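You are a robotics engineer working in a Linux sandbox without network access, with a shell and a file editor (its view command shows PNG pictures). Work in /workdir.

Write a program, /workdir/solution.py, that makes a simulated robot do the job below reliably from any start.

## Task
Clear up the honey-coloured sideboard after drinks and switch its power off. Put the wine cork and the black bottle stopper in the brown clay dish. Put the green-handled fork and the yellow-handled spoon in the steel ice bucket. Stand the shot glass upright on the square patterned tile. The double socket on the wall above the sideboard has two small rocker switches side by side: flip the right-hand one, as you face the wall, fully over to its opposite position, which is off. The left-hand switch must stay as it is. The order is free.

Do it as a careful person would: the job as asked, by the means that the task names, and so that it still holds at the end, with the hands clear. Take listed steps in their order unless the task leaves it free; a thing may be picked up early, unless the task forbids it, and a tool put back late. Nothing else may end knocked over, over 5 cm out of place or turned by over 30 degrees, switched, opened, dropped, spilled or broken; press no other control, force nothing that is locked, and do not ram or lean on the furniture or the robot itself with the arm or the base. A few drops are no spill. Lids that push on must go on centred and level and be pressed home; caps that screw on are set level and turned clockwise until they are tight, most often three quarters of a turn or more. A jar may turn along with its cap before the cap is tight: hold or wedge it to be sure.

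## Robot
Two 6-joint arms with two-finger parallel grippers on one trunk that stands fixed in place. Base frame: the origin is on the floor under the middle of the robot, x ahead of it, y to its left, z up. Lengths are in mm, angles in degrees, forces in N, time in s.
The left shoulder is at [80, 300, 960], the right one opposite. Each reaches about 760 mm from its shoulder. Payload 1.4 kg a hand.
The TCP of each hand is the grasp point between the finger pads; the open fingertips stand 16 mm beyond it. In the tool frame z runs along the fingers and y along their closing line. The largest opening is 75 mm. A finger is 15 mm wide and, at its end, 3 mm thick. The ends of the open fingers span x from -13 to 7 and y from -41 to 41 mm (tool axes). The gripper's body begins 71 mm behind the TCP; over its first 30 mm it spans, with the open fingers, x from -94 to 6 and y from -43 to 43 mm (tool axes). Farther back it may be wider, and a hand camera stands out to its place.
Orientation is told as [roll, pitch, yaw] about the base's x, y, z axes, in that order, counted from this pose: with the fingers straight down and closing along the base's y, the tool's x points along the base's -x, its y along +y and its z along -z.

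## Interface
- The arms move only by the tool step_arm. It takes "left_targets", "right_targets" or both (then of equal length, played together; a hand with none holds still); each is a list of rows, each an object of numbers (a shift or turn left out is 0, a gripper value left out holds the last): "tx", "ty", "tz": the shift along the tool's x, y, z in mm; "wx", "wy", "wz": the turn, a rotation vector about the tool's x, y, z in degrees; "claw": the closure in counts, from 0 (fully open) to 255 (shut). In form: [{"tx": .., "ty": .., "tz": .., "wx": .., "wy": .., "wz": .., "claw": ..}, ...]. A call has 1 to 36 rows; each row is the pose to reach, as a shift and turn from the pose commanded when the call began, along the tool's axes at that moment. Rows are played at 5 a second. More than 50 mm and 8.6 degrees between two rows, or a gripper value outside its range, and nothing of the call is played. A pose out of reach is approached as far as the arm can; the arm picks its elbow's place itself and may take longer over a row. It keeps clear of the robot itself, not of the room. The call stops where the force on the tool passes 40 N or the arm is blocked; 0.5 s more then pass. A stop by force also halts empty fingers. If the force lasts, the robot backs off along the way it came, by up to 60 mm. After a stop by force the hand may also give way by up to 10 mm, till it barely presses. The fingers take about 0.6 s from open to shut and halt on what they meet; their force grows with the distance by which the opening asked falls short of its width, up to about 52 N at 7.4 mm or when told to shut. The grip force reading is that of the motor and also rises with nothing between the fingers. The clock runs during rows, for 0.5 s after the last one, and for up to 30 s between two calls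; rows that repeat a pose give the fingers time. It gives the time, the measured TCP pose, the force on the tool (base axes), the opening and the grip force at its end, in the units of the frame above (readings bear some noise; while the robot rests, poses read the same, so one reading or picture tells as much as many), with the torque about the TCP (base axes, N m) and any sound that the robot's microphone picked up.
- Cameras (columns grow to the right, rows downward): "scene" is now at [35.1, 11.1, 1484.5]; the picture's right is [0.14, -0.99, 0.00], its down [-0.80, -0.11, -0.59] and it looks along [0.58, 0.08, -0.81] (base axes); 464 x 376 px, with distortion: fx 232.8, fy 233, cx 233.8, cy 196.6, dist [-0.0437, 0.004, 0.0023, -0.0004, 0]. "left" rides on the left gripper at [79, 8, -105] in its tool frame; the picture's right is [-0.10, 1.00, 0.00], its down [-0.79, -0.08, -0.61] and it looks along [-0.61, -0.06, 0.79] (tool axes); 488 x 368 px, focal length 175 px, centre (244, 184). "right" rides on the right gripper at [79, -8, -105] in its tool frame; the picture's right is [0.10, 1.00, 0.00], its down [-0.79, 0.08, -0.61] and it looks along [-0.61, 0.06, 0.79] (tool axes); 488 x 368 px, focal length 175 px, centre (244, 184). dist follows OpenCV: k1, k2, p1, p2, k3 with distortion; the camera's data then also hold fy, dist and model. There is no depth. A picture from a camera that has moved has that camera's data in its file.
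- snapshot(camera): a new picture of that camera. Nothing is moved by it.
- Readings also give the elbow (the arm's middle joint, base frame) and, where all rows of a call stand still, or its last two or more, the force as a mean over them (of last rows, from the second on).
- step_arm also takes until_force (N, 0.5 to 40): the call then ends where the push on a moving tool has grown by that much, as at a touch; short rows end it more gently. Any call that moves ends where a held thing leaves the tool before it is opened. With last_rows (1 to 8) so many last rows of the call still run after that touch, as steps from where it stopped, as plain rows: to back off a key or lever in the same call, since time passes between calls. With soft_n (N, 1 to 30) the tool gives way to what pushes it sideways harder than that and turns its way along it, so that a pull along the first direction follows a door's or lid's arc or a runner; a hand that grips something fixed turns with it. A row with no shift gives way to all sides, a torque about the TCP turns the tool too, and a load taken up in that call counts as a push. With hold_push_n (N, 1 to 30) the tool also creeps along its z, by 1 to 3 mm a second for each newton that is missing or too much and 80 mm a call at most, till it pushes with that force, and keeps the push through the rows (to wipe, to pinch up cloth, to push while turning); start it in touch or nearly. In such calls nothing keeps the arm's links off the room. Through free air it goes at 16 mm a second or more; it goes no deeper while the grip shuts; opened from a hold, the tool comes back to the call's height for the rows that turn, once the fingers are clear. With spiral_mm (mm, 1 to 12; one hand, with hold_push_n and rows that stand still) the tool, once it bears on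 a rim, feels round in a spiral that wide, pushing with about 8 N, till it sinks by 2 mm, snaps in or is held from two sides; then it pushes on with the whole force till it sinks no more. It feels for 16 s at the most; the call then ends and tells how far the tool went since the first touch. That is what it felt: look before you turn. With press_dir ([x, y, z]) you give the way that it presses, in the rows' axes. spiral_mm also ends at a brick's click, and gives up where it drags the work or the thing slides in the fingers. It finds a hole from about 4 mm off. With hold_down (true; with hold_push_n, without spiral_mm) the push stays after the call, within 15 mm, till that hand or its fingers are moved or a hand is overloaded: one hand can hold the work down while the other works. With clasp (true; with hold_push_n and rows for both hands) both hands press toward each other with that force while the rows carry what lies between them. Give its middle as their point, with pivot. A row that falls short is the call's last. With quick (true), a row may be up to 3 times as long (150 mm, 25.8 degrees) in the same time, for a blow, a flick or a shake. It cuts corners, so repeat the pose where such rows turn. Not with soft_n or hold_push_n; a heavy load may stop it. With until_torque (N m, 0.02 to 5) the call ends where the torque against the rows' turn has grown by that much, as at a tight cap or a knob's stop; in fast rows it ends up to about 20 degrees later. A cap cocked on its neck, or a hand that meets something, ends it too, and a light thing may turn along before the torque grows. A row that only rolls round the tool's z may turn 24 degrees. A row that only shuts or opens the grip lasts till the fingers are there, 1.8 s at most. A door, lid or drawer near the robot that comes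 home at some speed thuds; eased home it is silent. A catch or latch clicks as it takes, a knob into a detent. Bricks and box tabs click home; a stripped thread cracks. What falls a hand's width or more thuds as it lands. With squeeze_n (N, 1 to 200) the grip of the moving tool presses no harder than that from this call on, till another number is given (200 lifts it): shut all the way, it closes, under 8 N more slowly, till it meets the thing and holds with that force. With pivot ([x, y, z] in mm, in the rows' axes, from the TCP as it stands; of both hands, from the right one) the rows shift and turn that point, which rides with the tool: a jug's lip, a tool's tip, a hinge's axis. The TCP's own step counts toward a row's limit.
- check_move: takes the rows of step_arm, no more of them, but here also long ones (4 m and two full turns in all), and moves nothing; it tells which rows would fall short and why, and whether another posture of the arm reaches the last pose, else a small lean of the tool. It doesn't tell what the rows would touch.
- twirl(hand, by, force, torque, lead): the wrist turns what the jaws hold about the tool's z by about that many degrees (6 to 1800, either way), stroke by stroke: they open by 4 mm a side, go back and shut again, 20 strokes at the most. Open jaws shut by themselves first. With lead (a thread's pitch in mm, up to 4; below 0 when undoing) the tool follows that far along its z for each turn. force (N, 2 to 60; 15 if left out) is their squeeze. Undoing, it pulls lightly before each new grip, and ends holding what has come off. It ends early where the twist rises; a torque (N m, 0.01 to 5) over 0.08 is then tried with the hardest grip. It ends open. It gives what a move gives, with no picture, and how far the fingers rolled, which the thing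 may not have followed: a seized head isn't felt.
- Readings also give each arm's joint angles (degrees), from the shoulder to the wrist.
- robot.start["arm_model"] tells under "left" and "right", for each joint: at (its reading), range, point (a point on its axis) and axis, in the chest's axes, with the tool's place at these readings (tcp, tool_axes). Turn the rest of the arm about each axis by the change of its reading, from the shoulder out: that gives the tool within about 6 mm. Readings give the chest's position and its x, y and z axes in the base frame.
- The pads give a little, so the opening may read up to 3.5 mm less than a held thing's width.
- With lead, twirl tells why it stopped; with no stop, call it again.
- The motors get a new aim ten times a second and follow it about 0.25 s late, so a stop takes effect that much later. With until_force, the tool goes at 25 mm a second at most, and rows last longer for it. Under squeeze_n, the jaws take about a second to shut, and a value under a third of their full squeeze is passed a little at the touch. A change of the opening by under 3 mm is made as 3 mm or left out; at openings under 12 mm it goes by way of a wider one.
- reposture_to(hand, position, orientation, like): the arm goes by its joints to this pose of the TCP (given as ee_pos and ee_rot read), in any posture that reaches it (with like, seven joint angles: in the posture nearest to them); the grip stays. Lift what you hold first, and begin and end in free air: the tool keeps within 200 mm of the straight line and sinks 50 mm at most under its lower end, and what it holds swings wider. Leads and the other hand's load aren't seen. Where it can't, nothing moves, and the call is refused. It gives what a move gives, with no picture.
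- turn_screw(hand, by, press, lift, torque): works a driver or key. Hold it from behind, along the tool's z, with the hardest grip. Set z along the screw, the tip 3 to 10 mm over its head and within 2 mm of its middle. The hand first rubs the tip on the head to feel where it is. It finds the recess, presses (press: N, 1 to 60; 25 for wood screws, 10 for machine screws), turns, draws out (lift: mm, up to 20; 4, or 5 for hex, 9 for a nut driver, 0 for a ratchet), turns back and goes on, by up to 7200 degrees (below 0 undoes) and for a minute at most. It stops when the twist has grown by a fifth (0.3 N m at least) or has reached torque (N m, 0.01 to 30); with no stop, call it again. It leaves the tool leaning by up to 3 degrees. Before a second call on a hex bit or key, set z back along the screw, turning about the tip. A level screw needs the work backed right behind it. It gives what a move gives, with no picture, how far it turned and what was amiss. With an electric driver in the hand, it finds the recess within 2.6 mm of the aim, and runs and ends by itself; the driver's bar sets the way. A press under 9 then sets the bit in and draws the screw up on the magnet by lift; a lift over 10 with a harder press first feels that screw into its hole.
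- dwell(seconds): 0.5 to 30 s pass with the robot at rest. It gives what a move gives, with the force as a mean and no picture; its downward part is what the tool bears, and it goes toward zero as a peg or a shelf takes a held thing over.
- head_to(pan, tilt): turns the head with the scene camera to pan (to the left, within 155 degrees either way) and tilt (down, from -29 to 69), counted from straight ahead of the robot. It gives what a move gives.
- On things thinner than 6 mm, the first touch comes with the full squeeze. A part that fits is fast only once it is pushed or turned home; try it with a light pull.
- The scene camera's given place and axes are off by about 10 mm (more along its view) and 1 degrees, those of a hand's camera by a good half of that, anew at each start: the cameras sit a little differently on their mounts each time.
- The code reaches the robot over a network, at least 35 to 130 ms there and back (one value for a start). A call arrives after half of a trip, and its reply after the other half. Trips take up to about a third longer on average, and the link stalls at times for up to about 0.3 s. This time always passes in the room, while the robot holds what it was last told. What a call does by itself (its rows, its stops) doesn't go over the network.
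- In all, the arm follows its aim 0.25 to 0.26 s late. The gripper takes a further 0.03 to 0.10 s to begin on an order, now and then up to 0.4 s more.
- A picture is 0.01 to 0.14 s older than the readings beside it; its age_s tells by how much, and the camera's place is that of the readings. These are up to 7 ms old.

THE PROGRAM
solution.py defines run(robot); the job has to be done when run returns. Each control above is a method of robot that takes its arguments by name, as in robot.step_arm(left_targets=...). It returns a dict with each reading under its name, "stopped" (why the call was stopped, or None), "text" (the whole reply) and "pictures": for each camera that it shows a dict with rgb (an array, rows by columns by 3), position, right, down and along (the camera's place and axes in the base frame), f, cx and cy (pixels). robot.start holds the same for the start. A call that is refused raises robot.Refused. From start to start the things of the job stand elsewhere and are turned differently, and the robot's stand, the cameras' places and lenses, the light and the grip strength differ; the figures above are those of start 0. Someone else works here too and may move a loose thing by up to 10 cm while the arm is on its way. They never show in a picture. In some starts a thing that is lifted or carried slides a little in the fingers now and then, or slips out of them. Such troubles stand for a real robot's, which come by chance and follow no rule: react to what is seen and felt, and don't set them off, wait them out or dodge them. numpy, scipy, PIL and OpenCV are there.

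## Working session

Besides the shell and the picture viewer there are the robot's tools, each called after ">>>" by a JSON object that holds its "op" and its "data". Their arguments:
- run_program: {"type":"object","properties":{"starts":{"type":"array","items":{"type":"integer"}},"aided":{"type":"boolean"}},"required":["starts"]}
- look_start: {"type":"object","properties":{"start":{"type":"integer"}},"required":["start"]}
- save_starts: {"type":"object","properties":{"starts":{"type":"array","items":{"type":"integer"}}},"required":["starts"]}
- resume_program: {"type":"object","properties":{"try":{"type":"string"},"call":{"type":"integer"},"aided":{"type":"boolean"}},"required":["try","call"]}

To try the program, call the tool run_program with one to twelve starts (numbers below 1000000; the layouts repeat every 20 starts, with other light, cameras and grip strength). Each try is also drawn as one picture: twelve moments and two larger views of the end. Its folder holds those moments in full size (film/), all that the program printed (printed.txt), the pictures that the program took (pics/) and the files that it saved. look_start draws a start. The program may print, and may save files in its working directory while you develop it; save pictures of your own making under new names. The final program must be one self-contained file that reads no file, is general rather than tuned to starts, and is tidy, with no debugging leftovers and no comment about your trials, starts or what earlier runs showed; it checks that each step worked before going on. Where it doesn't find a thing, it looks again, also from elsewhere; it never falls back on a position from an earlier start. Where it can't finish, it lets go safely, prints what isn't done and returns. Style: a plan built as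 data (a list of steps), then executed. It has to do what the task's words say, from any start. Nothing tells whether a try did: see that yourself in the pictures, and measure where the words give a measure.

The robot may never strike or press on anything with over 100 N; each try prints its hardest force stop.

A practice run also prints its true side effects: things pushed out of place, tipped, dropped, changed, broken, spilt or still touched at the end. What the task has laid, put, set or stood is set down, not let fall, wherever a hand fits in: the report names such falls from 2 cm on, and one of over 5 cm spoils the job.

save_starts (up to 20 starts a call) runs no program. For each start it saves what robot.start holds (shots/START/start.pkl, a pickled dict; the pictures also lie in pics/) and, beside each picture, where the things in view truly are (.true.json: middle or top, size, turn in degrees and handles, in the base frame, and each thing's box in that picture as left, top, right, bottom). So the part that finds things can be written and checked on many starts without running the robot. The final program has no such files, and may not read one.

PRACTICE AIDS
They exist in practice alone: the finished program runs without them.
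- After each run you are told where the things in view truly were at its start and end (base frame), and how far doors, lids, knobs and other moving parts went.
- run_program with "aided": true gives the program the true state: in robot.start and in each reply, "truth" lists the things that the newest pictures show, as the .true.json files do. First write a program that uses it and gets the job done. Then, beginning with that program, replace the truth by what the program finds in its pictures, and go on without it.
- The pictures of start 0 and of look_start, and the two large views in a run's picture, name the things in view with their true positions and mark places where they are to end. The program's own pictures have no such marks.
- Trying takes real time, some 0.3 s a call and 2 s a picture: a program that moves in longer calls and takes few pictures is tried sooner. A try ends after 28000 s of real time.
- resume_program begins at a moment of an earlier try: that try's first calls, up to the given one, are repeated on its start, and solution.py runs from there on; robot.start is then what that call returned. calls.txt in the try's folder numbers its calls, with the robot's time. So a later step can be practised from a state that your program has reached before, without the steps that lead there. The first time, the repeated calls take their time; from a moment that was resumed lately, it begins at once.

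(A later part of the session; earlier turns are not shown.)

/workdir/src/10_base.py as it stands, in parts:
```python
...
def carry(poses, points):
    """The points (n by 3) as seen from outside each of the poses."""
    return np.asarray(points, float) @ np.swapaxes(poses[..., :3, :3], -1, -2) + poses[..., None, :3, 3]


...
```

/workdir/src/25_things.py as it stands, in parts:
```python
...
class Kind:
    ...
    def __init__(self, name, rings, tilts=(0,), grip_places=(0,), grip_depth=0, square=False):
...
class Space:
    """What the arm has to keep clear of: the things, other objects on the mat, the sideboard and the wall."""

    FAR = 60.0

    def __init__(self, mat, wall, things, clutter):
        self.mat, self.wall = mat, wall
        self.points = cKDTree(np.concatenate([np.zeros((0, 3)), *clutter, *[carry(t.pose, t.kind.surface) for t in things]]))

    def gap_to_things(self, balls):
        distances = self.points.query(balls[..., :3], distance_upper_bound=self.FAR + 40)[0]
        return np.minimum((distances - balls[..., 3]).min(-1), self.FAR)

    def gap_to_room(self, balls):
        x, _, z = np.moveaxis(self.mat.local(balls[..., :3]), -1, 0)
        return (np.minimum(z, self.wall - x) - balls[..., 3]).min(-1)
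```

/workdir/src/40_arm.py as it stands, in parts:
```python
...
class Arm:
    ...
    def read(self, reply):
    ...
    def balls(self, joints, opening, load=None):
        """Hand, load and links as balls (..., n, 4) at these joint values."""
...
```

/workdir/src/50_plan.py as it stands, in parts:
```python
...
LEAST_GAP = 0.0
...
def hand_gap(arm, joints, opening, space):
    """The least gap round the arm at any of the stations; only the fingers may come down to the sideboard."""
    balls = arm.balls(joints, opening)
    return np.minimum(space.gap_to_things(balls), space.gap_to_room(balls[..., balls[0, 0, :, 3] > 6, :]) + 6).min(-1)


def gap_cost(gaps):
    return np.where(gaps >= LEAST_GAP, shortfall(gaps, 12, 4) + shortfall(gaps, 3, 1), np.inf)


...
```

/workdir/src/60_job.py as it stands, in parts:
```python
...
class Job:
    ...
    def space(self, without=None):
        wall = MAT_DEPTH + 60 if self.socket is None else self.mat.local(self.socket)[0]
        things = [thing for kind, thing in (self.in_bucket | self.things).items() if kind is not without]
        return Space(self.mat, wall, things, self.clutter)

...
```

```bash
cd /workdir && cat src/40_arm.py src/50_plan.py
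```

```text
# ---------------------------------------------------------------- moving an arm

BRISK, STEADY, GENTLE = 32.0, 22.0, 10.0           # mm from row to row
TUCKED = np.array([0, -25, 100, 75, 0, 0.0])


class Arm:
    """Moves one arm along joint paths, makes up for its friction and knows where it is."""

    BACKLASH = 0.14
    FRICTION = np.array([0.33, 0.75, 0.38, 0.3, 0.3, 0.28])     # degrees by which each joint trails its aim
    MOST_LEAD = FRICTION + 1.1                                   # keeps a blocked arm from pressing hard

    def __init__(self, robot, side):
        self.robot, self.side = robot, side
        self.linkage = Linkage(robot.start, side)
        self.parked = TUCKED + [65 if side == 'left' else -65, 0, 0, 0, 0, 0]
        self.aim, self.calibrated, self.balance = None, False, ColourBalance()
        self.read(robot.start)
        self.aim_known = True

    def read(self, reply):
        axes = Rotation.from_euler('xyz', reply[f'{self.side}_ee_rot'], degrees=True).as_matrix() @ FINGERS_DOWN
        self.joints = self.linkage.nominal_joints(pose(reply[f'{self.side}_ee_pos'], axes))
        if self.aim is None or reply.get('stopped'):
            self.aim, self.aim_known = self.joints.copy(), False
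        self.joints[0] -= np.clip(self.aim[0] - self.joints[0], -self.BACKLASH, self.BACKLASH)
        self.opening = reply[f'{self.side}_opening']
        self.force = np.array(reply.get(f'{self.side}_mean force', reply[f'{self.side}_force']))
        self.clicked = 'click' in str(reply.get('heard', ''))
        self.reply = reply

    @property
    def tool(self):
        return self.linkage.tool(self.joints)

    def play(self, aims, opening=None, **options):
        """Sends one call whose rows are the tool poses for these joint aims."""
        steps = inverse(self.linkage.nominal_tool(self.aim)) @ self.linkage.nominal_tool(np.array(aims))
        claw = {} if opening is None else {'claw': int(np.clip(255 * (1 - opening / FULL_OPEN), 0, 255))}
        rows = [dict(zip(('tx', 'ty', 'tz', 'wx', 'wy', 'wz'), map(float, row)), **claw)
                for row in np.c_[steps[:, :3, 3], turn_vector(steps[:, :3, :3])]]
        try:
            reply = self.robot.step_arm(**{f'{self.side}_targets': rows}, **options)
        except self.robot.Refused as refusal:
            raise Setback(f'a move was refused: {refusal}') from refusal
        self.aim = aims[-1]
        self.read(reply)
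        if reply['stopped']:
            raise Setback(f'the {self.side} arm stopped: {reply["stopped"]}')

    def paced(self, waypoints, pace):
        """The path from here through the waypoints, cut into rows that start and end softly."""
        corners = np.vstack([self.joints, waypoints])
        path = np.concatenate([np.linspace(a, b, 20) for a, b in zip(corners, corners[1:])])
        tools = self.linkage.nominal_tool(path)
        steps = inverse(tools[:-1]) @ tools[1:]
        rows = np.max([np.linalg.norm(steps[:, :3, 3], axis=1) / pace,
                       np.linalg.norm(turn_vector(steps[:, :3, :3]), axis=1) / min(pace / 4, 6.5),
                       np.abs(np.diff(path, axis=0)).max(1) / min(pace / 4, 6.5)], axis=0)
        progress = np.r_[0, np.cumsum(rows + 1e-9)]
        count = int(progress[-1] + 2)
        speeds = np.minimum(1, np.minimum(np.arange(count) + 1, count - np.arange(count)) / 2)
        times = np.r_[0, np.cumsum(speeds)] * progress[-1] / speeds.sum()
        return np.column_stack([np.interp(times, progress, column) for column in path.T])

    def move(self, waypoints, pace=BRISK, opening=None):
        """Follows the waypoints; each joint's aim leads by what its friction holds it back."""
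        if np.isnan(waypoints).any():
            raise Setback(f'the {self.side} arm cannot reach')
        path = self.paced(waypoints, pace)
        lead = np.clip(self.aim - self.joints, -self.MOST_LEAD, self.MOST_LEAD)
        excess = self.aim - self.joints - lead
        aims = list(np.linspace(self.aim, self.aim - excess, int(np.abs(excess).max() / 1.5) + 1)[1:])
        for before, here in zip(path, path[1:]):
            swung = np.clip(lead + 12 * (here - before), -self.FRICTION, self.FRICTION)
            lead = np.where((here - before) * (swung - lead) > 0, swung, lead)
            aims.append(here + lead)
        for part in np.array_split([*aims, aims[-1]], len(aims) // 24 + 1):
            self.play(part, opening)

    def glide(self, tool, pace=GENTLE):
        """Moves the tool along a straight line."""
        step = inverse(self.tool) @ tool
        parts = np.linspace(0, 1, 6)[1:, None]
        self.move(self.linkage.joints(self.tool @ pose(parts * step[:3, 3], turn(parts * turn_vector(step[:3, :3])))), pace)

    def settle(self, tool, tolerance=1.2):
        """Glides to the pose and corrects what is left."""
        for _ in range(4):
            self.glide(tool)
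            miss = inverse(tool) @ self.tool
            if np.linalg.norm(miss[:3, 3]) < tolerance and np.linalg.norm(turn_vector(miss[:3, :3])) < 1.5:
                return

    def lower(self, tool):
        """Goes down to the pose in short steps, unless something bears the load sooner; gives the height left."""
        stalls = 0
        for _ in range(30):
            height = (self.tool - tool)[2, 3]
            if height < 1.5 or stalls == 2:
                break
            step = min(np.clip(height - 30, 5, 20), height)
            self.glide(shifted(tool, (height - step) * UP))
            stalls = stalls + 1 if (self.tool - tool)[2, 3] > height - step / 3 else 0
        self.play(np.linspace(self.aim, self.joints, 4)[1:])
        return height

    def grip(self, opening, squeeze=200):
        self.play([self.aim] * 3, opening, squeeze_n=squeeze)

    def retake_aim(self):
        """After a stop the commanded pose is only roughly known; this sets it anew. For free air only."""
        if self.aim_known:
            return
        tool = self.linkage.nominal_tool(self.aim)
        angles = Rotation.from_matrix(tool[:3, :3] @ FINGERS_DOWN).as_euler('xyz', degrees=True)
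        try:
            reply = self.robot.reposture_to(hand=self.side, position=tool[:3, 3].tolist(), orientation=angles.tolist(),
                                            like=list(self.reply[f'{self.side}_joint angles']))
        except self.robot.Refused:
            return
        self.aim_known = True
        self.read(reply)

    def balls(self, joints, opening, load=None):
        """Hand, load and links as balls (..., n, 4) at these joint values."""
        tools = self.linkage.tool(joints)
        hand = hand_balls(opening) if load is None else np.r_[hand_balls(opening), load]
        bones = self.linkage.bones(joints)
        parts = np.linspace(0, 1, 5)[:, None]
        links = bones[..., 1:2, :] * parts + bones[..., 2:, :] * (1 - parts)
        return np.concatenate([placed_balls(tools, hand), np.insert(links, 3, 62, axis=-1)], -2)


# ---------------------------------------------------------------- planning grasps, placings and routes

HOVER = 70.0                             # how far the hand waits behind a grasp, for a close look
LEAST_GAP = 0.0
MOST_GRASPS = 80
PAD_MIDDLE = -2.0                        # along the tool's x


@dataclass(frozen=True)
class Grasps:
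    """Tool poses that take a thing, with the thing's pose in the tool's frame and what speaks against each."""
    tools: np.ndarray
    in_hand: np.ndarray
    costs: np.ndarray

    def __getitem__(self, which):
        return Grasps(self.tools[which], self.in_hand[which], self.costs[which])


@dataclass(frozen=True)
class Place:
    """Spots for a thing with what speaks against each, the height of their rim, and how it is to lie there."""
    spots: np.ndarray
    costs: np.ndarray
    rim: float
    manner: object


@dataclass(frozen=True)
class Transfer:
    """The tool's poses at the grasp, above the place and at the place."""
    arm: Arm
    grasp: np.ndarray
    in_hand: np.ndarray
    over: np.ndarray
    down: np.ndarray
    cost: float


def tilt_of(vectors):
    return np.degrees(np.arccos(np.clip(vectors[..., 2], -1, 1)))


def within(values, limit, scale):
    return np.where(np.abs(values) <= limit, (values / scale) ** 2, np.inf)


def shortfall(values, enough, scale):
    return (np.maximum(enough - values, 0) / scale) ** 2


def as_usual(kind, axes):
    """Manner: just as the thing usually rests."""
    roll = tilt_of(-axes[..., 0]) % 180 if kind.flat else 0
    return within(tilt_of(axes[..., 2]) - kind.tilts[0], 5, 3) + within(wrap(2 * roll) / 2, 5, 3)


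def any_way(kind, axes):
    """Manner: at best as the thing can rest, but it may also topple a little."""
    return within(np.abs(tilt_of(axes[..., 2])[..., None] - kind.tilts[:1 + (kind is STOPPER)]).min(-1), 50, 10)


def head_down(kind, axes):
    """Manner: on its head end, leaning a little."""
    return within(tilt_of(-axes[..., 2]) - 20, 15, 8)


def tool_axes(headings, tilts, slants):
    """Fingers that close across the heading, tilted toward it and slanted sideways."""
    return about(2, headings) @ about(0, slants) @ about(1, -tilts) @ FINGERS_DOWN


def backed(tools, distance):
    return tools @ pose([0, 0, -distance])


def open_width(kind):
    return min(kind.grip_width + (20 if kind.flat else 32), FULL_OPEN)


def release_width(kind):
    return 12 + (kind.grip_width if kind.flat else 2 * kind.half_widths.max())


def lift_for_fingertips(tools, opening, floor):
    """How far the tools have to rise for the fingertips to stay above the floor."""
    corners = [(x, y * (opening / 2 + 3), 16) for x in (-4, 6) for y in (-1, 1)]
    return np.maximum(floor - carry(tools, corners)[..., 2].min(-1), 0)


def reach_cost(arm, stations):
    """Joint values for series of tool poses (n, stations), and what speaks against each series."""
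    joints = arm.linkage.joints(stations)
    slack = np.minimum(arm.linkage.slack(joints), np.nan_to_num(joints[..., 2]) - 10).min(-1)
    twist = (np.nan_to_num(joints[..., 4:]) ** 2 / [60 ** 2, 130 ** 2]).sum(-1).max(-1)
    return joints, np.where(slack > 3, shortfall(slack, 25, 10) + twist, np.inf)


def hand_gap(arm, joints, opening, space):
    """The least gap round the arm at any of the stations; only the fingers may come down to the sideboard."""
    balls = arm.balls(joints, opening)
    return np.minimum(space.gap_to_things(balls), space.gap_to_room(balls[..., balls[0, 0, :, 3] > 6, :]) + 6).min(-1)


def gap_cost(gaps):
    return np.where(gaps >= LEAST_GAP, shortfall(gaps, 12, 4) + shortfall(gaps, 3, 1), np.inf)


def plan_grasps(arm, thing, space):
    """The best grasp for each way in which the thing can lie in the hand."""
    kind, tilts = thing.kind, np.arange(-45, 56, 7.5)
    if thing.standing:
        headings, slants = np.arange(0, 360, 15), [0]
    else:
        headings, slants = bearing(thing.axis) + np.array([0, 180]), np.arange(-2, 3) * (6 if kind.flat else 12)
    headings, tilts, slants, places = combinations(headings, tilts, slants, kind.grip_places)
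    axes = tool_axes(headings, tilts, slants)
    tools = pose(thing.position + places[:, None] * thing.axis - axes @ [PAD_MIDDLE, 0, kind.grip_depth], axes)
    floor = carry(thing.pose, kind.corners)[:, 2].min() + (0 if kind.flat else 2)
    tools = shifted(tools, lift_for_fingertips(tools, open_width(kind), floor)[:, None] * UP)
    stations = np.stack([tools, *[backed(tools, d) for d in (15, 35, HOVER)], shifted(tools, 35 * UP)], 1)
    joints, costs = reach_cost(arm, stations)
    costs += ((tilts - 5) / 30) ** 2 + (slants / (5 if kind.flat else 12)) ** 2 + 2 * (places != kind.grip_places[0])
    costs += np.abs(np.nan_to_num(joints[:, 3] - arm.joints)).max(1) / 200
    fit = np.isfinite(costs)
    if fit.any():
        costs[fit] += gap_cost(hand_gap(arm, joints[fit], open_width(kind), space))
    order = np.argsort(costs)[:np.isfinite(costs).sum()]
    grasps = Grasps(tools, inverse(tools) @ thing.pose, costs)[order]
    ways = np.c_[np.rint(grasps.in_hand[:, :3, 2] * 20) + 0, places[order]]
    return grasps[np.sort(np.unique(ways, axis=0, return_index=True)[1])[:MOST_GRASPS]]


def plan_transfer(arm, kind, grasps, place, space):
    """The cheapest way to bring the thing to the place with one of the grasps, or None."""
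    headings, tilts, slants = combinations(np.arange(0, 360, 15), np.arange(-37.5, 85, 7.5), np.arange(-45, 46, 15))
    held = tool_axes(headings, tilts, slants) @ grasps.in_hand[:, None, :3, :3]
    costs = grasps.costs[:, None] + place.manner(kind, held) + (slants / 20) ** 2
    grasp, attitude = np.repeat(np.nonzero(np.isfinite(costs)), len(place.spots), axis=1)
    spot = np.arange(len(grasp)) % len(place.spots)
    downs = kind.resting(place.spots[spot], held[grasp, attitude]) @ inverse(grasps.in_hand)[grasp]
    drops = lift_for_fingertips(downs, release_width(kind), place.spots[spot, 2])
    downs = shifted(downs, drops[:, None] * UP)
    costs = costs[grasp, attitude] + place.costs[spot] + within(drops, 12, 4) + reach_cost(arm, downs[:, None])[1]
    order, best = np.argsort(costs)[:np.isfinite(costs).sum()], None
    for some in np.array_split(order, len(order) // 250 + 1):
        if not len(some) or (best and costs[some[0]] > best.cost - 1.5):
            break
        rise = (place.rim + 22 - place.spots[spot[some], 2:]) * UP
        stations = np.stack([*[shifted(downs[some], part * rise) for part in (0, 0.25, 0.6, 1)],
                             backed(downs[some], 20), backed(downs[some], 55)], 1)
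        joints, reach = reach_cost(arm, stations)
        fit = np.isfinite(reach)
        if not fit.any():
            continue
        some, stations = some[fit], stations[fit]
        load = placed_balls(stations[:, :4] @ grasps.in_hand[grasp[some], None], thing_balls(kind))
        load[..., 2] = np.maximum(load[..., 2], place.spots[spot[some], 2, None, None] + 14)
        gaps = np.minimum(hand_gap(arm, joints[fit], release_width(kind), space), space.gap_to_things(load).min(-1))
        totals = costs[some] + reach[fit] / 2 + gap_cost(gaps)
        i = totals.argmin()
        if totals[i] < (best.cost if best else np.inf):
            chosen = grasps[grasp[some[i]]]
            best = Transfer(arm, chosen.tools, chosen.in_hand, stations[i, 3], stations[i, 0], totals[i])
    return best


def plan_press(arm, spot, inward, space):
    """The cost and the tool pose with which the leading edge of the shut fingers meets a spot on the wall."""
    headings, tilts = combinations(np.arange(-40, 41, 5), [70, 76, 102, 108, 114])
    axes = tool_axes(headings + bearing(inward), tilts, 0 * tilts)
    edges = np.c_[np.where(tilts > 90, 5.5, -3.5), 0 * tilts, np.full_like(tilts, 16)]
    tools = pose(spot - (axes @ edges[..., None])[..., 0], axes)
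    joints, costs = reach_cost(arm, np.stack([shifted(tools, depth * inward) for depth in (-HOVER, -30, 2)], 1))
    costs += (headings / 20) ** 2 + ((tilts - 90) / 25) ** 2
    fit = np.isfinite(costs)
    if fit.any():
        costs[fit] += gap_cost(space.gap_to_things(arm.balls(joints[fit], 0)).min(-1))
    return costs.min(), tools[costs.argmin()]


def plan_lookout(arm, point, space, opening, load=None):
    """The cost and the tool pose from which the hand's camera looks steeply down on the point, past the fingers."""
    tilts, rolls, distances, asides = combinations(np.arange(0, 56, 10), np.arange(-135, 136, 45), [180, 220, 260, 320],
                                                   [-0.35, 0.35])
    axes = tool_axes(bearing(point - arm.linkage.shoulder), tilts, 0) @ about(2, rolls)
    sights = unit(np.c_[np.full_like(asides, -0.3), asides, np.ones_like(asides)])
    tools = pose(point - (axes @ (arm.linkage.mount()[:3, 3] + distances[:, None] * sights)[..., None])[..., 0], axes)
    joints, costs = reach_cost(arm, tools[:, None])
    costs += within(tilt_of(-(axes @ sights[..., None])[..., 0]), 58, 25) + (distances / 220) ** 2
    costs += (load is not None) * (rolls / 30) ** 2
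    fit = np.isfinite(costs)
    if fit.any():
        balls = arm.balls(joints[fit, 0], opening, load)
        costs[fit] += gap_cost(np.minimum(space.gap_to_things(balls), space.gap_to_room(balls)) - 15)
    return costs.min(), tools[costs.argmin()]


def plan_route(arm, goal, space, opening, load=None):
    """Waypoints to the goal's joint values: the arm folds up on the way only as far as it has to."""
    if np.isnan(goal).any():
        raise Setback(f'the {arm.side} arm cannot reach')
    folding = np.array([0, 1, 1, 1, 0, 0])
    first, second = (part[:, None] for part in combinations(*[[0, 0.08, 0.18, 0.35, 0.6, 1]] * 2))
    corners = np.broadcast_arrays(arm.joints, arm.joints + first * folding * (TUCKED - arm.joints),
                                  goal + second * folding * (TUCKED - goal), goal)
    paths = np.concatenate([np.linspace(a, b, count, axis=1)
                            for a, b, count in zip(corners, corners[1:], (7, 24, 7))], 1)
    balls = arm.balls(paths, opening, load)
    gaps = np.minimum(space.gap_to_things(balls), space.gap_to_room(balls))
    tips = arm.linkage.tool(paths)[..., :3, 3]
    lengths = np.linalg.norm(np.diff(balls[..., :3], axis=1), axis=-1).max(-1)
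    strain = 1 + shortfall(gaps, 35 if load is None else 22, 6) + (load is not None) * (tips[..., 2] - TOP) / 100
    costs = np.where(gaps.min(1) >= np.minimum(gaps[:, [0, -1]].min(1) - 2, 6), (lengths * strain[:, 1:]).sum(1), np.inf)
    if not np.isfinite(costs.min()):
        raise Setback(f'the {arm.side} arm finds no free way')
    return np.array([corner[costs.argmin()] for corner in corners[1:]])


def rim_of(holder):
    return holder.position + holder.kind.places.max() * UP


def place_in(holder):
    """The place that the dish, the bucket or the tile offers."""
    floor = holder.position + FLOORS[holder.kind] * UP
    rim = rim_of(holder)[2]
    ring = heading(np.arange(0, 360, 45.0))
    if holder.kind is TILE:
        return Place(np.r_[[floor], floor + 10 * ring], np.r_[0, np.full(8, 3)], rim + 10, as_usual)
    if holder.kind is BUCKET:
        spots = np.r_[floor + 10 * ring[::2], floor + 22 * ring]
        return Place(np.r_[spots, spots + 12 * UP], np.repeat([0, 2], len(spots)), rim, head_down)
    return Place(np.r_[[floor], floor + 25 * ring], np.r_[8, 1.5 * ring[:, 0] ** 2], rim, any_way)


def place_on_mat(mat, space, wanted, pointing=None):
    """Free spots on the mat near the wanted one; cutlery is to point roughly the given way."""
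    spots = mat.point(*combinations(np.arange(70, 240, 30), np.arange(70, MAT_LENGTH, 30)))
    costs = (np.linalg.norm(spots - wanted, axis=1) / 90) ** 2 + shortfall(space.points.query(spots)[0], 80, 20)
    best = np.argsort(costs)[:20]

    def manner(kind, axes):
        if pointing is None or not kind.flat:
            return as_usual(kind, axes)
        return as_usual(kind, axes) + within(wrap(bearing(axes[..., 2]) - pointing), 95, 35)

    return Place(spots[best], costs[best], TOP + 15, manner)
```

```bash
cd /workdir && cat src/60_job.py src/70_steps.py
```

```text
# ---------------------------------------------------------------- looking, taking and setting down

# Hand poses from which an arm is calibrated: swing, reach, height, tilt, wrist yaw and roll.
CALIBRATION_POSES = [(10, 340, 200, 5, 0, 0), (-10, 400, 190, 20, 0, 90), (10, 420, 220, 35, -20, 55),
                     (0, 450, 200, 45, 0, 0), (-10, 420, 220, 35, 20, -55), (10, 400, 190, 20, 0, -90),
                     (-12, 350, 180, 0, 18, -30), (12, 440, 190, 25, -18, 30)]
SQUEEZE = 35.0


def is_near(tool, other, distance, angle):
    step = inverse(tool) @ other
    return np.linalg.norm(step[:3, 3]) < distance and np.linalg.norm(turn_vector(step[:3, :3])) < angle


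class Job:
    """The robot with all that it knows of the sideboard."""

    def __init__(self, robot):
        self.robot = robot
        self.arms = [Arm(robot, side) for side in ('left', 'right')]
        self.head_correction, self.head_balance = np.eye(4), ColourBalance()
        self.mat, self.socket, self.things, self.clutter = None, None, {}, []
        self.in_bucket, self.relaid, self.searched, self.mirages = {}, set(), [], []
        self.raised_half, self.signs_of_flip = 0, 0
        self.working, self.load = None, None           # the arm that is out, and the thing in its tool's frame

    @property
    def ready_arms(self):
        return [arm for arm in self.arms if arm.calibrated]

    # ---- looking

    def picture(self, camera):
        return View(self.robot.snapshot(camera=camera)['pictures'][camera])

    def mat_points(self):
        if self.mat is None:
            return box(np.arange(350, 750, 10), np.arange(-300, 700, 10), [TOP])
        return self.mat.point(*combinations(np.arange(20, MAT_DEPTH - 10, 8), np.arange(20, MAT_LENGTH / 2, 8)))

    def head_view(self):
        view, arm = self.picture('scene'), self.working
        view.pose = view.stated @ self.head_correction
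        if arm:
            hide_hand(view, arm.tool, arm.opening, self.load)
            hide_arm(view, arm.linkage.bones(arm.joints), arm.tool)
        self.head_balance.apply(view, self.mat_points())
        return view

    def turn_head(self, point):
        way = point - self.robot.start['pictures']['scene']['position']
        self.robot.head_to(pan=float(bearing(way)), tilt=float(tilt_of(unit(way)) - 90))

    def hand_view(self, arm):
        """A picture from the arm's camera; the mat's edges in it improve the arm's calibration."""
        view, linkage = self.picture(arm.side), arm.linkage
        view.joints = arm.joints
        linkage.place_view(view)
        hide_hand(view, arm.tool, arm.opening, self.load)
        arm.balance.apply(view, self.mat_points())
        if arm.calibrated:
            linkage.sightings += [(view.joints, *sighting) for sighting in self.mat.sight_edges(view, 1.5)]
            linkage.learn(self.mat)
            linkage.place_view(view)
        return view

    def look(self, view, sought=(), followed=()):
        """Brings what is known of the things up to date with the view; gives those that it shows."""
        view.hidden |= silhouette(view, self.clutter, 2)
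        close = view.eye[2] < TOP + 550
        sight = Sight(view, self.mat, () if close else self.mirages)
        stowed = {kind for kind, piece in self.in_bucket.items() if piece.exact}
        seen = sight.measure(self.things, set(sought) - stowed, followed)
        for kind, thing in seen.items():
            known = self.things.get(kind)
            if close or not known or not known.exact or thing.distance(known) > 14:
                self.things[kind] = replace(thing, exact=close)
            self.in_bucket.pop(kind, None)
        if BUCKET in seen:
            self.note_cutlery(sight.cutlery_in(seen[BUCKET]), close)
        return seen

    def note_cutlery(self, pieces, close):
        """Keeps track of what stands in the bucket; a piece that a close look misses is sought elsewhere again."""
        for kind in (FORK, SPOON):
            elsewhere = kind in self.things or (self.load and self.load.kind is kind)
            if kind in pieces and not elsewhere and (close or kind not in self.in_bucket):
                self.in_bucket[kind] = replace(pieces[kind], exact=close)
            elif kind in self.in_bucket and close:
                self.in_bucket[kind] = replace(self.in_bucket[kind], exact=False)

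    def survey(self):
        """With the hands out of the way, looks for everything anew."""
        self.park()
        view = self.head_view()
        sight = Sight(copy.deepcopy(view), self.mat)
        self.clutter = sight.find_clutter(self.things | sight.measure(self.things, FLOORS))
        self.look(view, KINDS)

    def look_down_on(self, point, sought):
        """Looks for the kinds with a hand's camera from above the point; gives the things seen."""
        arms = [self.working] if self.load else self.ready_arms
        plans = [(*plan_lookout(arm, point, self.space(), arm.opening, self.load_balls()), arm) for arm in arms]
        cost, tool, arm = min(plans, key=lambda plan: plan[0] - (plan[2] is self.working))
        if not np.isfinite(cost):
            return {}
        self.travel(arm, tool)
        return self.look(self.hand_view(arm), sought)

    def search(self, kind, holder):
        """Looks from above for a thing that the head camera misses: in its holder first, then all over the mat."""
        height = 0 if BUCKET in self.things else BUCKET.places.max()
        points = [rim_of(self.things[holder])] if holder in self.things else []
        if self.searched.count(kind) < 2:
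            points += list(self.mat.point(*combinations([110, 260], np.arange(60, 700, 190)), height))
        for point in points:
            if kind in self.things or kind in self.in_bucket:
                return
            self.look_down_on(point, [kind])
        self.searched.append(kind)

    def find_sideboard(self):
        """Tucks the arms away and finds the mat, turning the head if need be."""
        for arm in self.arms:
            arm.move([TUCKED, arm.parked], opening=FULL_OPEN)
        for pan, tilt in ((5, 50), (25, 45), (-15, 45), (45, 50), (-35, 50)):
            self.robot.head_to(pan=pan, tilt=tilt)
            view = self.head_view()
            self.mat = find_mat(view)
            if self.mat:
                self.turn_head(self.mat.point(MAT_DEPTH, 250))
                self.head_correction = head_correction([view, self.head_view()], self.mat)
                self.socket = find_socket(self.head_view(), self.mat)
                return
        raise Setback('the sideboard is not in sight')

    def search_socket(self):
        for along in (0, -300, 300, 600):
            if self.socket is None:
                self.turn_head(self.mat.point(MAT_DEPTH, along, 250))
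                self.socket = find_socket(self.head_view(), self.mat)
                self.turn_head(self.mat.point(MAT_DEPTH, 250))
        if self.socket is None:
            raise Setback('the socket is not in sight')

    def look_at_socket(self, arm):
        """Measures the socket anew and tells which half of the right-hand rocker stands out."""
        view = self.hand_view(arm)
        socket = find_pin_holes(view, self.mat, self.socket)
        if socket is None:
            raise Setback('the socket is not where it seemed to be')
        self.socket = socket
        return raised_half(view, self.mat, socket)

    def calibrate(self, arm):
        linkage, views = arm.linkage, []
        middle = bearing(self.mat.point(120, 170) - linkage.shoulder)
        for swing, reach, height, tilt, yaw, roll in CALIBRATION_POSES:
            spot = linkage.shoulder * [1, 1, 0] + reach * heading(middle + swing) + (TOP + height) * UP
            tool = pose(spot, tool_axes(middle + swing, tilt, yaw) @ about(2, roll))
            if linkage.slack(linkage.joints(tool)) > 2:
                self.travel(arm, tool, FULL_OPEN)
                views.append(self.hand_view(arm))
        tips = find_fingertips(views, views[0].project(carry(linkage.tool(views[0].joints), linkage.SIGHTED_TIPS)))
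        linkage.tips = None if tips is None else views[0].rays(tips)
        for tolerance in (9, 2):
            linkage.sightings = []
            for view in views:
                linkage.place_view(view)
                linkage.sightings += [(view.joints, *sighting) for sighting in self.mat.sight_edges(view, tolerance)]
            linkage.learn(self.mat)
        arm.calibrated = len(linkage.sightings) >= 16
        if not arm.calibrated:
            raise Setback(f'the {arm.side} hand camera does not find the edges of the mat')

    # ---- moving

    def space(self, without=None):
        wall = MAT_DEPTH + 60 if self.socket is None else self.mat.local(self.socket)[0]
        things = [thing for kind, thing in (self.in_bucket | self.things).items() if kind is not without]
        return Space(self.mat, wall, things, self.clutter)

    def load_balls(self):
        return self.load and placed_balls(self.load.pose, thing_balls(self.load.kind))

    def travel(self, arm, tool, opening=None):
        if self.working is not arm:
            self.park()
        self.working = arm
        route = plan_route(arm, arm.linkage.joints(tool), self.space(), max(opening or 0, arm.opening), self.load_balls())
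        arm.move(route, STEADY if self.load else BRISK, opening)
        self.check_hold()

    def park(self):
        arm = self.working
        if arm:
            arm.move(plan_route(arm, arm.parked, self.space(), arm.opening))
            self.working = None
            arm.retake_aim()

    def withdraw(self):
        """Draws the hand straight back and up, as far as it can reach."""
        arm = self.working
        for away in (lambda tool: backed(tool, 30), lambda tool: shifted(tool, 35 * UP)):
            if arm.linkage.slack(arm.linkage.joints(away(arm.tool))) > 0:
                arm.glide(away(arm.tool), STEADY)

    # ---- taking and setting down

    def thing(self, kind):
        if kind not in self.things:
            raise Setback(f'the {kind.name} is not in sight')
        return self.things[kind]

    def lose(self, kind):
        if kind not in FLOORS:
            self.mirages.append(self.things.pop(kind))
        return Setback(f'the {kind.name} is not where it was')

    def best_transfer(self, kind, place, arms):
        thing, transfers = self.thing(kind), []
        for arm in arms:
            transfers.append(plan_transfer(arm, kind, plan_grasps(arm, thing, self.space()), place, self.space(kind)))
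        return min(filter(None, transfers), key=lambda transfer: transfer.cost, default=None)

    def approach(self, arm, kind, place):
        """Brings the open hand behind the thing, following it if it has been moved; gives the transfer that suits."""
        for attempt in range(5):
            transfer = self.best_transfer(kind, place(), [arm])
            if not transfer:
                raise Setback(f'no way to take the {kind.name}')
            if attempt and is_near(arm.tool, backed(transfer.grasp, HOVER), 20, 16):
                return transfer
            self.travel(arm, backed(transfer.grasp, HOVER), open_width(kind))
            if kind not in self.look(self.hand_view(arm), [kind]):
                raise self.lose(kind)
        raise Setback(f'the {kind.name} does not stay put')

    def take(self, arm, kind, place):
        """Takes the thing with a grasp that suits the place it is meant for."""
        transfer = self.approach(arm, kind, place)
        before = self.things[kind]
        arm.settle(backed(transfer.grasp, HOVER), 4)
        arm.settle(backed(transfer.grasp, 30))
        if kind not in self.look(self.hand_view(arm), followed=[kind]) or self.things[kind].distance(before) > 10:
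            raise Setback(f'the {kind.name} has moved')
        arm.settle(self.things[kind].pose @ inverse(transfer.in_hand))
        arm.grip(0, SQUEEZE)
        in_hand = inverse(arm.tool) @ self.things.pop(kind).pose
        if not kind.grip_width / 2 < arm.opening < kind.grip_width + 6:
            raise Setback(f'the fingers missed the {kind.name}')
        self.load = Thing(kind, shifted(transfer.in_hand, (in_hand - transfer.in_hand)[:3, 3] * [1, 0, 1]))
        arm.glide(shifted(arm.tool, 35 * UP))
        self.check_hold()

    def check_hold(self):
        if self.load and self.working.opening < self.load.kind.grip_width / 3:
            kind, self.load = self.load.kind, None
            raise Setback(f'the {kind.name} slipped out')

    def inspect(self, holder):
        """Measures the holder from close above."""
        if holder not in self.look_down_on(rim_of(self.thing(holder)), [holder]):
            if holder not in self.look(self.head_view(), [holder]):
                raise self.lose(holder)

    def stays_put(self, holder):
        """Whether the holder under the full hand is still about where it was; a blocked view raises no doubt."""
        before = self.thing(holder)
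        if holder is not BUCKET and holder in self.look(self.hand_view(self.working), followed=[holder]):
            return True
        view = self.head_view()
        blocked = Sight(view, self.mat).share(before) < 0.6
        seen = self.look(view, [holder])
        return seen[holder].distance(before) < 14 if holder in seen else blocked and holder is BUCKET

    def carry_over(self, place, holder):
        """Brings the load above its place, following the holder if it has been moved; gives the transfer."""
        arm, kind = self.working, self.load.kind
        for trusted in (holder is None, True):
            held = Grasps(arm.tool[None], self.load.pose[None], np.zeros(1))
            transfer = plan_transfer(arm, kind, held, place(), self.space())
            if not transfer:
                raise Setback(f'no way to set the {kind.name} down')
            self.travel(arm, transfer.over)
            if trusted:
                return transfer
            before = self.things[holder].position
            if self.stays_put(holder):
                shift = self.things[holder].position - before
                return replace(transfer, over=shifted(transfer.over, shift), down=shifted(transfer.down, shift))
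            self.inspect(holder)

    def set_down(self, place, holder=None):
        """Carries the load to the place, lowers it there and lets go. What stops it high up is avoided next time."""
        arm, kind = self.working, self.load.kind
        for _ in range(3):
            transfer = self.carry_over(place, holder)
            arm.settle(transfer.over, 3)
            height = arm.lower(shifted(transfer.down, -2 * UP))
            self.check_hold()
            if height < 35:
                break
            lowest = min(carry(arm.tool @ self.load.pose, kind.corners), key=lambda corner: corner[2])
            self.clutter.append(np.linspace(lowest, lowest - height * UP, 10))
            arm.glide(transfer.over)
        else:
            raise Setback(f'something is in the way of the {kind.name}')
        arm.grip(release_width(kind))
        self.load = None
        if holder is not BUCKET:
            self.things[kind] = Thing(kind, transfer.down @ transfer.in_hand)
        arm.glide(backed(arm.tool, 55))
        if holder is BUCKET:
            self.inspect(BUCKET)
        elif kind not in self.look_down_on(self.things[kind].position, [kind]):
            del self.things[kind]

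    def recover(self):
        """After a setback: sets down what is still held and draws the hand back."""
        arm = self.working
        if arm and self.load and arm.opening > self.load.kind.grip_width / 3:
            self.set_down(lambda: place_on_mat(self.mat, self.space(), arm.tool[:3, 3]))
        elif arm:
            self.load = None
            if arm.opening < 50:
                arm.grip(max(arm.opening + 18, 30))
            self.withdraw()


# ---------------------------------------------------------------- the plan

class FindSideboard:
    """Step: find the mat, on which all measuring rests."""

    def __str__(self):
        return 'find the sideboard'

    def is_done(self, job):
        return job.mat is not None

    def carry_out(self, job):
        job.find_sideboard()


@dataclass(frozen=True)
class Calibrate:
    """Step: learn how far an arm and its camera truly are from their readings."""
    arm: int

    def __str__(self):
        return f'calibrate the {("left", "right")[self.arm]} arm'

    def is_done(self, job):
        return job.arms[self.arm].calibrated

    def carry_out(self, job):
        job.calibrate(job.arms[self.arm])


@dataclass(frozen=True)
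class Put:
    """Step: bring a thing into the dish or the bucket, or onto the tile."""
    kind: Kind
    holder: Kind

    EASY = 9.0           # a transfer that costs more is first made easier by laying the thing elsewhere

    def __str__(self):
        return f'put the {self.kind.name} {"on" if self.holder is TILE else "in"} the {self.holder.name}'

    def is_done(self, job):
        thing, holder = job.things.get(self.kind), job.things.get(self.holder)
        if self.holder is BUCKET:
            return self.kind in job.in_bucket
        if not thing or not holder:
            return False
        off = np.linalg.norm((thing.position - holder.position)[:2])
        return off < 22 and thing.axis[2] > 0.95 if self.holder is TILE else off < 52

    def carry_out(self, job):
        def goal():
            return place_in(job.thing(self.holder))

        def stopover():
            holder = job.thing(self.holder).position
            homeward = min(((arm.linkage.shoulder - holder) * [1, 1, 0] for arm in job.ready_arms), key=np.linalg.norm)
            return place_on_mat(job.mat, job.space(self.kind), holder + 210 * unit(homeward), bearing(homeward))

        job.search(self.holder, self.holder)
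        job.search(self.kind, self.holder)
        if self.holder is BUCKET and not job.thing(BUCKET).exact:
            job.inspect(BUCKET)
        if self.is_done(job):
            return
        direct = job.best_transfer(self.kind, goal(), job.ready_arms)
        if (not direct or direct.cost > self.EASY) and (not direct or self.kind not in job.relaid):
            detour = job.best_transfer(self.kind, stopover(), job.ready_arms)
            if detour and (not direct or detour.cost < direct.cost):
                job.relaid.add(self.kind)
                job.take(detour.arm, self.kind, stopover)
                job.set_down(stopover)
                return
        if not direct:
            raise Setback(f'no way to take the {self.kind.name}')
        job.take(direct.arm, self.kind, goal)
        job.set_down(goal, self.holder)


class SwitchOff:
    """Step: press the raised half of the right-hand rocker. A click and a changed look are signs that it flipped."""

    HEIGHTS = (6.5, 9, 4.5)            # where to press, counted from the rocker's pivot
    MOST_FORCE = 34.0

    def __str__(self):
        return 'flip the right-hand switch'

    def is_done(self, job):
        return job.signs_of_flip >= 2

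    def carry_out(self, job):
        job.search_socket()
        inward = job.mat.inward

        def plan(arm, height):
            return plan_press(arm, job.socket + job.mat.frame[:3, :3] @ RIGHT_ROCKER + height * UP, inward, job.space())

        def look_from(distance, height):
            cost, tool = plan(arm, height)
            if not np.isfinite(cost):
                raise Setback('the switch is out of reach')
            aimed_at = job.socket
            job.travel(arm, shifted(tool, -distance * inward), 0)
            return job.look_at_socket(arm), shifted(tool, job.socket - aimed_at)

        arm = min(job.ready_arms, key=lambda arm: plan(arm, 0)[0])
        halves = [look_from(distance, 0)[0] for distance in (HOVER + 20, HOVER - 10, 35)]
        if not job.signs_of_flip:
            job.raised_half = np.median(halves)
        for height in self.HEIGHTS:
            tool = look_from(30, height * job.raised_half)[1]
            job.signs_of_flip += self.press(arm, tool, inward)
            arm.glide(shifted(tool, -35 * inward))
            job.signs_of_flip += job.look_at_socket(arm) != job.raised_half
            if self.is_done(job):
                return
        raise Setback('the switch does not flip')

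    def press(self, arm, tool, inward):
        arm.settle(shifted(tool, -14 * inward), 1.5)
        arm.glide(shifted(tool, -3 * inward), GENTLE / 3)
        way = arm.linkage.joints(shifted(tool, -1 * inward)) - arm.linkage.joints(shifted(tool, -5 * inward))
        way /= max(1, np.abs(way).max() / 1.2)
        for _ in range(16):
            if arm.clicked or -arm.force @ inward > self.MOST_FORCE or arm.aim[2] + way[2] < 0:
                break
            if not succeeds(arm.play, [arm.aim + way * part for part in (0.5, 1, 1, 1)]):
                break
        return arm.clicked


PLAN = [FindSideboard(), Calibrate(0), Calibrate(1), Put(FORK, BUCKET), Put(SPOON, BUCKET), Put(STOPPER, DISH),
        Put(CORK, DISH), Put(GLASS, TILE), SwitchOff()]
ROUNDS, TRIES = 3, 3


def succeeds(action, *arguments):
    try:
        action(*arguments)
    except Setback as setback:
        print(f'Setback: {setback}')
        return False
    return True


def attempt(job, step):
    """Tries the step, then leaves the hands empty and clear and takes a fresh look at everything."""
    went_well = succeeds(step.carry_out, job)
    for _ in range(TRIES):
        if job.mat is None or ((went_well or succeeds(job.recover)) and succeeds(job.survey)):
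            return
        went_well = False


def can_start(job, step):
    if isinstance(step, FindSideboard):
        return True
    return job.mat is not None if isinstance(step, Calibrate) else bool(job.ready_arms)


def run(robot):
    job = Job(robot)
    for step in PLAN * ROUNDS:
        for _ in range(TRIES):
            if can_start(job, step) and not step.is_done(job):
                attempt(job, step)
    for step in PLAN:
        if not step.is_done(job):
            print(f'Not done: {step}')
```

```bash
cd /workdir/dev && cat t15.py && cat lib.py | head -40 && cat hooks.py && cat brief.sh
```

```text
from stress import *
import cProfile,pstats
mat,arms,T=setup(6)
pr=cProfile.Profile();pr.enable();print(solve(mat,arms,T,FORK),solve(mat,arms,T,SPOON),solve(mat,arms,T,CORK));pr.disable()
pstats.Stats(pr).sort_stats('tottime').print_stats(8)
import glob,sys,pickle,numpy as np
np.set_printoptions(precision=2,suppress=True,linewidth=200)
def load(upto='99'):
    g={'__name__':'__main__'}
    for f in sorted(glob.glob('/workdir/src/*.py')):
        if f.split('/')[-1][:2]<=upto: exec(compile(open(f).read(),f,'exec'),g)
    return g

# ======== DEV ONLY: logging
import pickle,time as _time,traceback
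np.set_printoptions(precision=1,suppress=True,linewidth=200)
_SAID=set();_F=open('debug.txt','w');_print=print
def print(*a):
    _print(*a,file=_F,flush=True)
    if str(a[0]).startswith(('Setback','Not done','end t','Trace')) and a[0] not in _SAID: _SAID.add(a[0]);_print(int(_S['t']),*[x if x.startswith('Trace') else x[:70] for x in map(str,a)])
    if str(a[0]).startswith('Setback'):
        _S['n']=_S.get('n',0)+1
        if _S['n']>7: raise RuntimeError('too many setbacks')
MOVES=[];LOG=[];_S={'t':0,'job':None,'truth':None}
if 'TRUTH' not in globals(): TRUTH={};SHOWN=set()
def _note(r):
    _S['t']=r.get('t',_S['t'])
    if r.get('pictures') and r.get('truth'):
        SHOWN.clear()
        for t in r['truth']: TRUTH[t['name']]=t;SHOWN.add(t['name'])
class _Robot:
    def __init__(s,r): s.r=r;s.start=r.start;s.Refused=r.Refused;_note(r.start)
    def __getattr__(s,n):
        def call(**k):
            r=getattr(s.r,n)(**k);_note(r)
            if r.get('stopped'): print('  STOP',r['stopped'])
            for key in r:
                if 'sound' in key or 'hear' in key: print('  SOUND',key,r[key])
            if n=='snapshot': _S['pic']=r['pictures'][k['camera']]
            return r
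        return call
def _wrap(cls,name,after):
    f=getattr(cls,name)
    def g(self,*a,**k):
        r=f(self,*a,**k);after(self,r,*a,**k);return r
    setattr(cls,name,g)
def _logview(job,view,arm=None):
    LOG.append(dict(t=_S['t'],side=arm.side if arm else 'scene',pic=_S['pic'],pose=view.pose.copy(),truth=dict(TRUTH),shown=set(SHOWN),mat=job.mat.frame if job.mat else None,hidden=np.packbits(view.hidden),gain=view.rgb.mean((0,1))/_S['pic']['rgb'].mean((0,1)),clutter=[c[::7] for c in job.clutter],
      tool=job.working.tool if job.working else None,bones=job.working.linkage.bones(job.working.joints) if job.working else None,opening=job.working.opening if job.working else None,
      load=(job.load.kind.name,job.load.pose) if job.load else None,things={k.name:t.pose for k,t in job.things.items()},socket=job.socket,calibrated=bool(arm and arm.calibrated),phase=_S.get('phase')))
_wrap(Job,'hand_view',_logview);_wrap(Job,'head_view',_logview)
_wrap(Job,'calibrate',lambda j,r,a:print(f"{_S['t']:.0f} cal",a.side,len(a.linkage.sightings),'tips',a.linkage.tips is not None,a.linkage.errors[[3,4,5,6,7,8,12,13,14]],'res',np.percentile(a.linkage.learn(j.mat),[50,90,100])))
def _settled(a,r,tool,tol=1.2):
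    m=inverse(tool)@a.tool
    if np.linalg.norm(m[:3,3])>tol+.5: print('  settle miss',(a.tool-tool)[:3,3],turn_vector(m[:3,:3]))
_wrap(Arm,'settle',_settled)
_wrap(Arm,'lower',lambda a,r,t:print(f'  lower left {r:.1f}',(a.tool-t)[:3,3],'open',a.opening))
_wrap(Arm,'grip',lambda a,r,o,s=0:print(f"  {_S['t']:.0f} grip {o:.0f} ->",a.opening,a.reply[a.side+'_finger_force'],'at',a.tool[:3,3],'tilt',tilt_of(-a.tool[:3,2]).round()))
def _pre(cls,name,say):
    f=getattr(cls,name)
    def g(self,*a,**k):
        _S['phase']=say(self,*a,**k);print(f"{_S['t']:.0f}",_S['phase']);return f(self,*a,**k)
    setattr(cls,name,g)
_pre(Job,'take',lambda j,arm,k,p:f'take {k.name} {arm.side} {j.things[k].position}')
_pre(Job,'set_down',lambda j,p,h=None:f'set_down {j.load.kind.name} {h.name if h else "mat"}')
_pre(SwitchOff,'carry_out',lambda s,j:'switch')
_play=Arm.play
def _p(a,aims,opening=None,**k):
    e=dict(side=a.side,t=_S['t'],j0=a.joints.copy(),aim0=a.aim.copy(),aims=np.array(aims),phase=_S.get('phase'),goal=_S.get('goal'),known=a.aim_known)
    try: _play(a,aims,opening,**k)
    finally:
        e.update(j1=a.joints.copy(),force=a.force,opening=a.opening,tool=a.tool);MOVES.append(e)
        if _S.get('phase')=='switch' and len(aims)==4: print('   press',a.tool[:3,3],a.force,a.clicked)
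Arm.play=_p
_move=Arm.move
def _m(a,w,*r,**k):
    _S['goal']=np.array(w)[-1]
    try: _move(a,w,*r,**k)
    finally: _S['goal']=None
Arm.move=_m
_pre(SwitchOff,'press',lambda s,a,t,i:'switch')
_wrap(Arm,'retake_aim',lambda a,r:None if a.aim_known else print('  AIM UNKNOWN'))
_TN={'wine cork':'wine cork','bottle stopper':'bottle stopper','fork':'tapas fork','spoon':'coffee spoon','shot glass':'shot glass','clay dish':'clay cazuela','ice bucket':'ice bucket','tile':'tile coaster'}
def _looked(job,seen,view,sought=(),followed=()):
    LOG[-1].update(seen={k.name:t.pose for k,t in seen.items()},sought=[k.name for k in sought],followed=[k.name for k in followed]);o=[]
    m=TRUTH.get('green table protector')
    for k,t in seen.items():
        tr=TRUTH.get(_TN[k.name])
        if tr and m:
            d=job.mat.local(t.position)[:2]-(np.array(tr['centre'][:2])-m['centre'][:2]+[174,595]);o.append(f'{k.name[-4:]} {d[0]:.0f},{d[1]:.0f}')
        else: o.append(f'{k.name[-4:]} {t.position[0]:.0f},{t.position[1]:.0f}')
    print(f"  {_S['t']:.0f} #{len(LOG)-1}",LOG[-1]['side'],' | '.join(o),'MISSING' if set([*sought,*followed])-set(seen)-set(job.in_bucket) else '',*[k.name for k in [*sought,*followed] if k not in seen and k not in job.in_bucket],'in:',*[k.name for k in job.in_bucket])
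_wrap(Job,'look',_looked)
_wrap(Job,'look_at_socket',lambda j,r,a:print(f"  {_S['t']:.0f} #{len(LOG)-1} socket",j.mat.local(j.socket),r,TRUTH.get('fourth socket switch',{}).get('now')))
_pre(Job,'look_down_on',lambda j,p,s:f'lookout {p}')
_pre(Job,'survey',lambda j:'survey')
_run=run
def run(robot):
    try: _run(_Robot(robot))
    except Exception: print('Traceback',traceback.format_exc()[-900:])
    finally:
        print('end t',_S['t'],'cpu',round(_time.process_time()));pickle.dump(LOG,open('log.pkl','wb'));pickle.dump(MOVES,open('moves.pkl','wb'))
#!/bin/bash
# brief.sh 010 -> notable lines of each debug.txt
for d in /workdir/runs/$1_start*; do echo "== ${d##*/}: $(grep -h 'lower left' $d/debug.txt | awk '{printf "%s/%s ", $3, $NF}') grips $(grep -h 'grip 0 ->' $d/debug.txt | awk '{printf "%s ", $5}')"; grep -E "Setback|STOP|SOUND heard [^c]|MISSING|tips False|AIM|Not done|set_down .* mat" $d/debug.txt | sed -E 's/ (dish|cket|tile|pper|fork|poon|cork|lass) -?[0-9]+,-?[0-9]+( \|)?//g' | cut -c1-110 | head -${2:-8}; done
```

```bash
cd /workdir && python3 - <<'E'
import re
p='src/25_things.py';s=open(p).read()
old=s[s.index('    FAR = 60.0'):s.index('    def gap_to_room')]
new='''    def __init__(self, mat, wall, things, clutter):
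        self.mat, self.wall = mat, wall
        points = np.concatenate([np.zeros((0, 3)), *clutter, *[carry(t.pose, t.kind.surface) for t in things]])
        self.points = cKDTree(points, leafsize=32, balanced_tree=False)

    def gap_to_things(self, balls, enough=12.0):
        """The least gap round each set of balls (..., n, 4); gaps beyond enough are not told apart."""
        gaps = np.full(balls.shape[:-1], enough)
        for low, high in ((0, 8), (8, 30), (30, 65)):
            some = (balls[..., 3] > low) & (balls[..., 3] <= high)
            distances = self.points.query(balls[some][:, :3], distance_upper_bound=high + enough)[0]
            gaps[some] = np.minimum(distances - balls[some][:, 3], enough)
        return gaps.min(-1)

'''
s=s.replace(old,new);open(p,'w').write(s)
p='src/50_plan.py';s=open(p).read()
s=s.replace("gap_cost(np.minimum(space.gap_to_things(balls), space.gap_to_room(balls)) - 15)","gap_cost(np.minimum(space.gap_to_things(balls, 27.0), space.gap_to_room(balls)) - 15)")
s=s.replace("gaps = np.minimum(space.gap_to_things(balls), space.gap_to_room(balls))\n    tips","gaps = np.minimum(space.gap_to_things(balls, 35.0), space.gap_to_room(balls))\n    tips")
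open(p,'w').write(s)
E
cd dev; export OMP_NUM_THREADS=1 OPENBLAS_NUM_THREADS=1; python3 t15.py 2>&1 | head -24
```

```text
('relay', np.float64(7.359999267654514)) ('relay', np.float64(3.1285920914747614)) ('direct', np.float64(1.667782062091475))
         164440 function calls in 22.499 seconds

   Ordered by: internal time
   List reduced from 217 to 8 due to restriction <8>

   ncalls  tottime  percall  cumtime  percall filename:lineno(function)
      256   18.719    0.073   18.810    0.073 /workdir/src/25_things.py:111(gap_to_things)
      151    0.523    0.003    0.802    0.005 /workdir/src/20_kin.py:38(nominal_joints)
       14    0.460    0.033    0.615    0.044 /workdir/src/25_things.py:27(resting)
     3352    0.424    0.000    0.424    0.000 {method 'reduce' of 'numpy.ufunc' objects}
      537    0.321    0.001    0.323    0.001 /workdir/src/10_base.py:63(carry)
     1609    0.271    0.000    0.281    0.000 /workdir/src/10_base.py:39(about)
       14    0.246    0.018   21.233    1.517 /workdir/src/50_plan.py:136(plan_transfer)
      419    0.193    0.000    0.266    0.001 /workdir/src/20_kin.py:69(gravity)
```

```bash
cd /workdir && python3 - <<'E'
p='src/50_plan.py';s=open(p).read()
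old=s[s.index('def hand_gap'):s.index('def gap_cost')]
new='''def hand_gap(arm, joints, opening, space):
    """The least gap round the arm at any of the stations; only the fingers may come down to the sideboard."""
    gaps = np.full(len(joints), np.inf)
    for station in np.swapaxes(joints, 0, 1):
        free = gaps >= 0
        if free.any():
            balls = arm.balls(station[free], opening)
            to_room = space.gap_to_room(balls[:, balls[0, :, 3] > 6]) + 6
            gaps[free] = np.min([gaps[free], space.gap_to_things(balls), to_room], axis=0)
    return gaps


'''
s=s.replace(old,new)
s=s.replace("LEAST_GAP = 0.0\n","").replace("gaps >= LEAST_GAP","gaps >= 0")
open(p,'w').write(s)
E
cd dev; export OMP_NUM_THREADS=1 OPENBLAS_NUM_THREADS=1; python3 t15.py 2>&1 | head -16
```

```text
('relay', np.float64(7.359999267654514)) ('relay', np.float64(3.1285920914747614)) ('direct', np.float64(1.667782062091475))
         292132 function calls in 12.941 seconds

   Ordered by: internal time
   List reduced from 218 to 8 due to restriction <8>

   ncalls  tottime  percall  cumtime  percall filename:lineno(function)
      439    9.879    0.023    9.951    0.023 /workdir/src/25_things.py:111(gap_to_things)
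      151    0.446    0.003    0.702    0.005 /workdir/src/20_kin.py:38(nominal_joints)
       14    0.446    0.032    0.593    0.042 /workdir/src/25_things.py:27(resting)
     5791    0.377    0.000    0.377    0.000 {method 'reduce' of 'numpy.ufunc' objects}
       14    0.230    0.016   11.767    0.841 /workdir/src/50_plan.py:141(plan_transfer)
     3073    0.221    0.000    0.230    0.000 /workdir/src/10_base.py:39(about)
      903    0.198    0.000    0.200    0.000 /workdir/src/10_base.py:63(carry)
      785    0.164    0.000    0.237    0.000 /workdir/src/20_kin.py:69(gravity)
```

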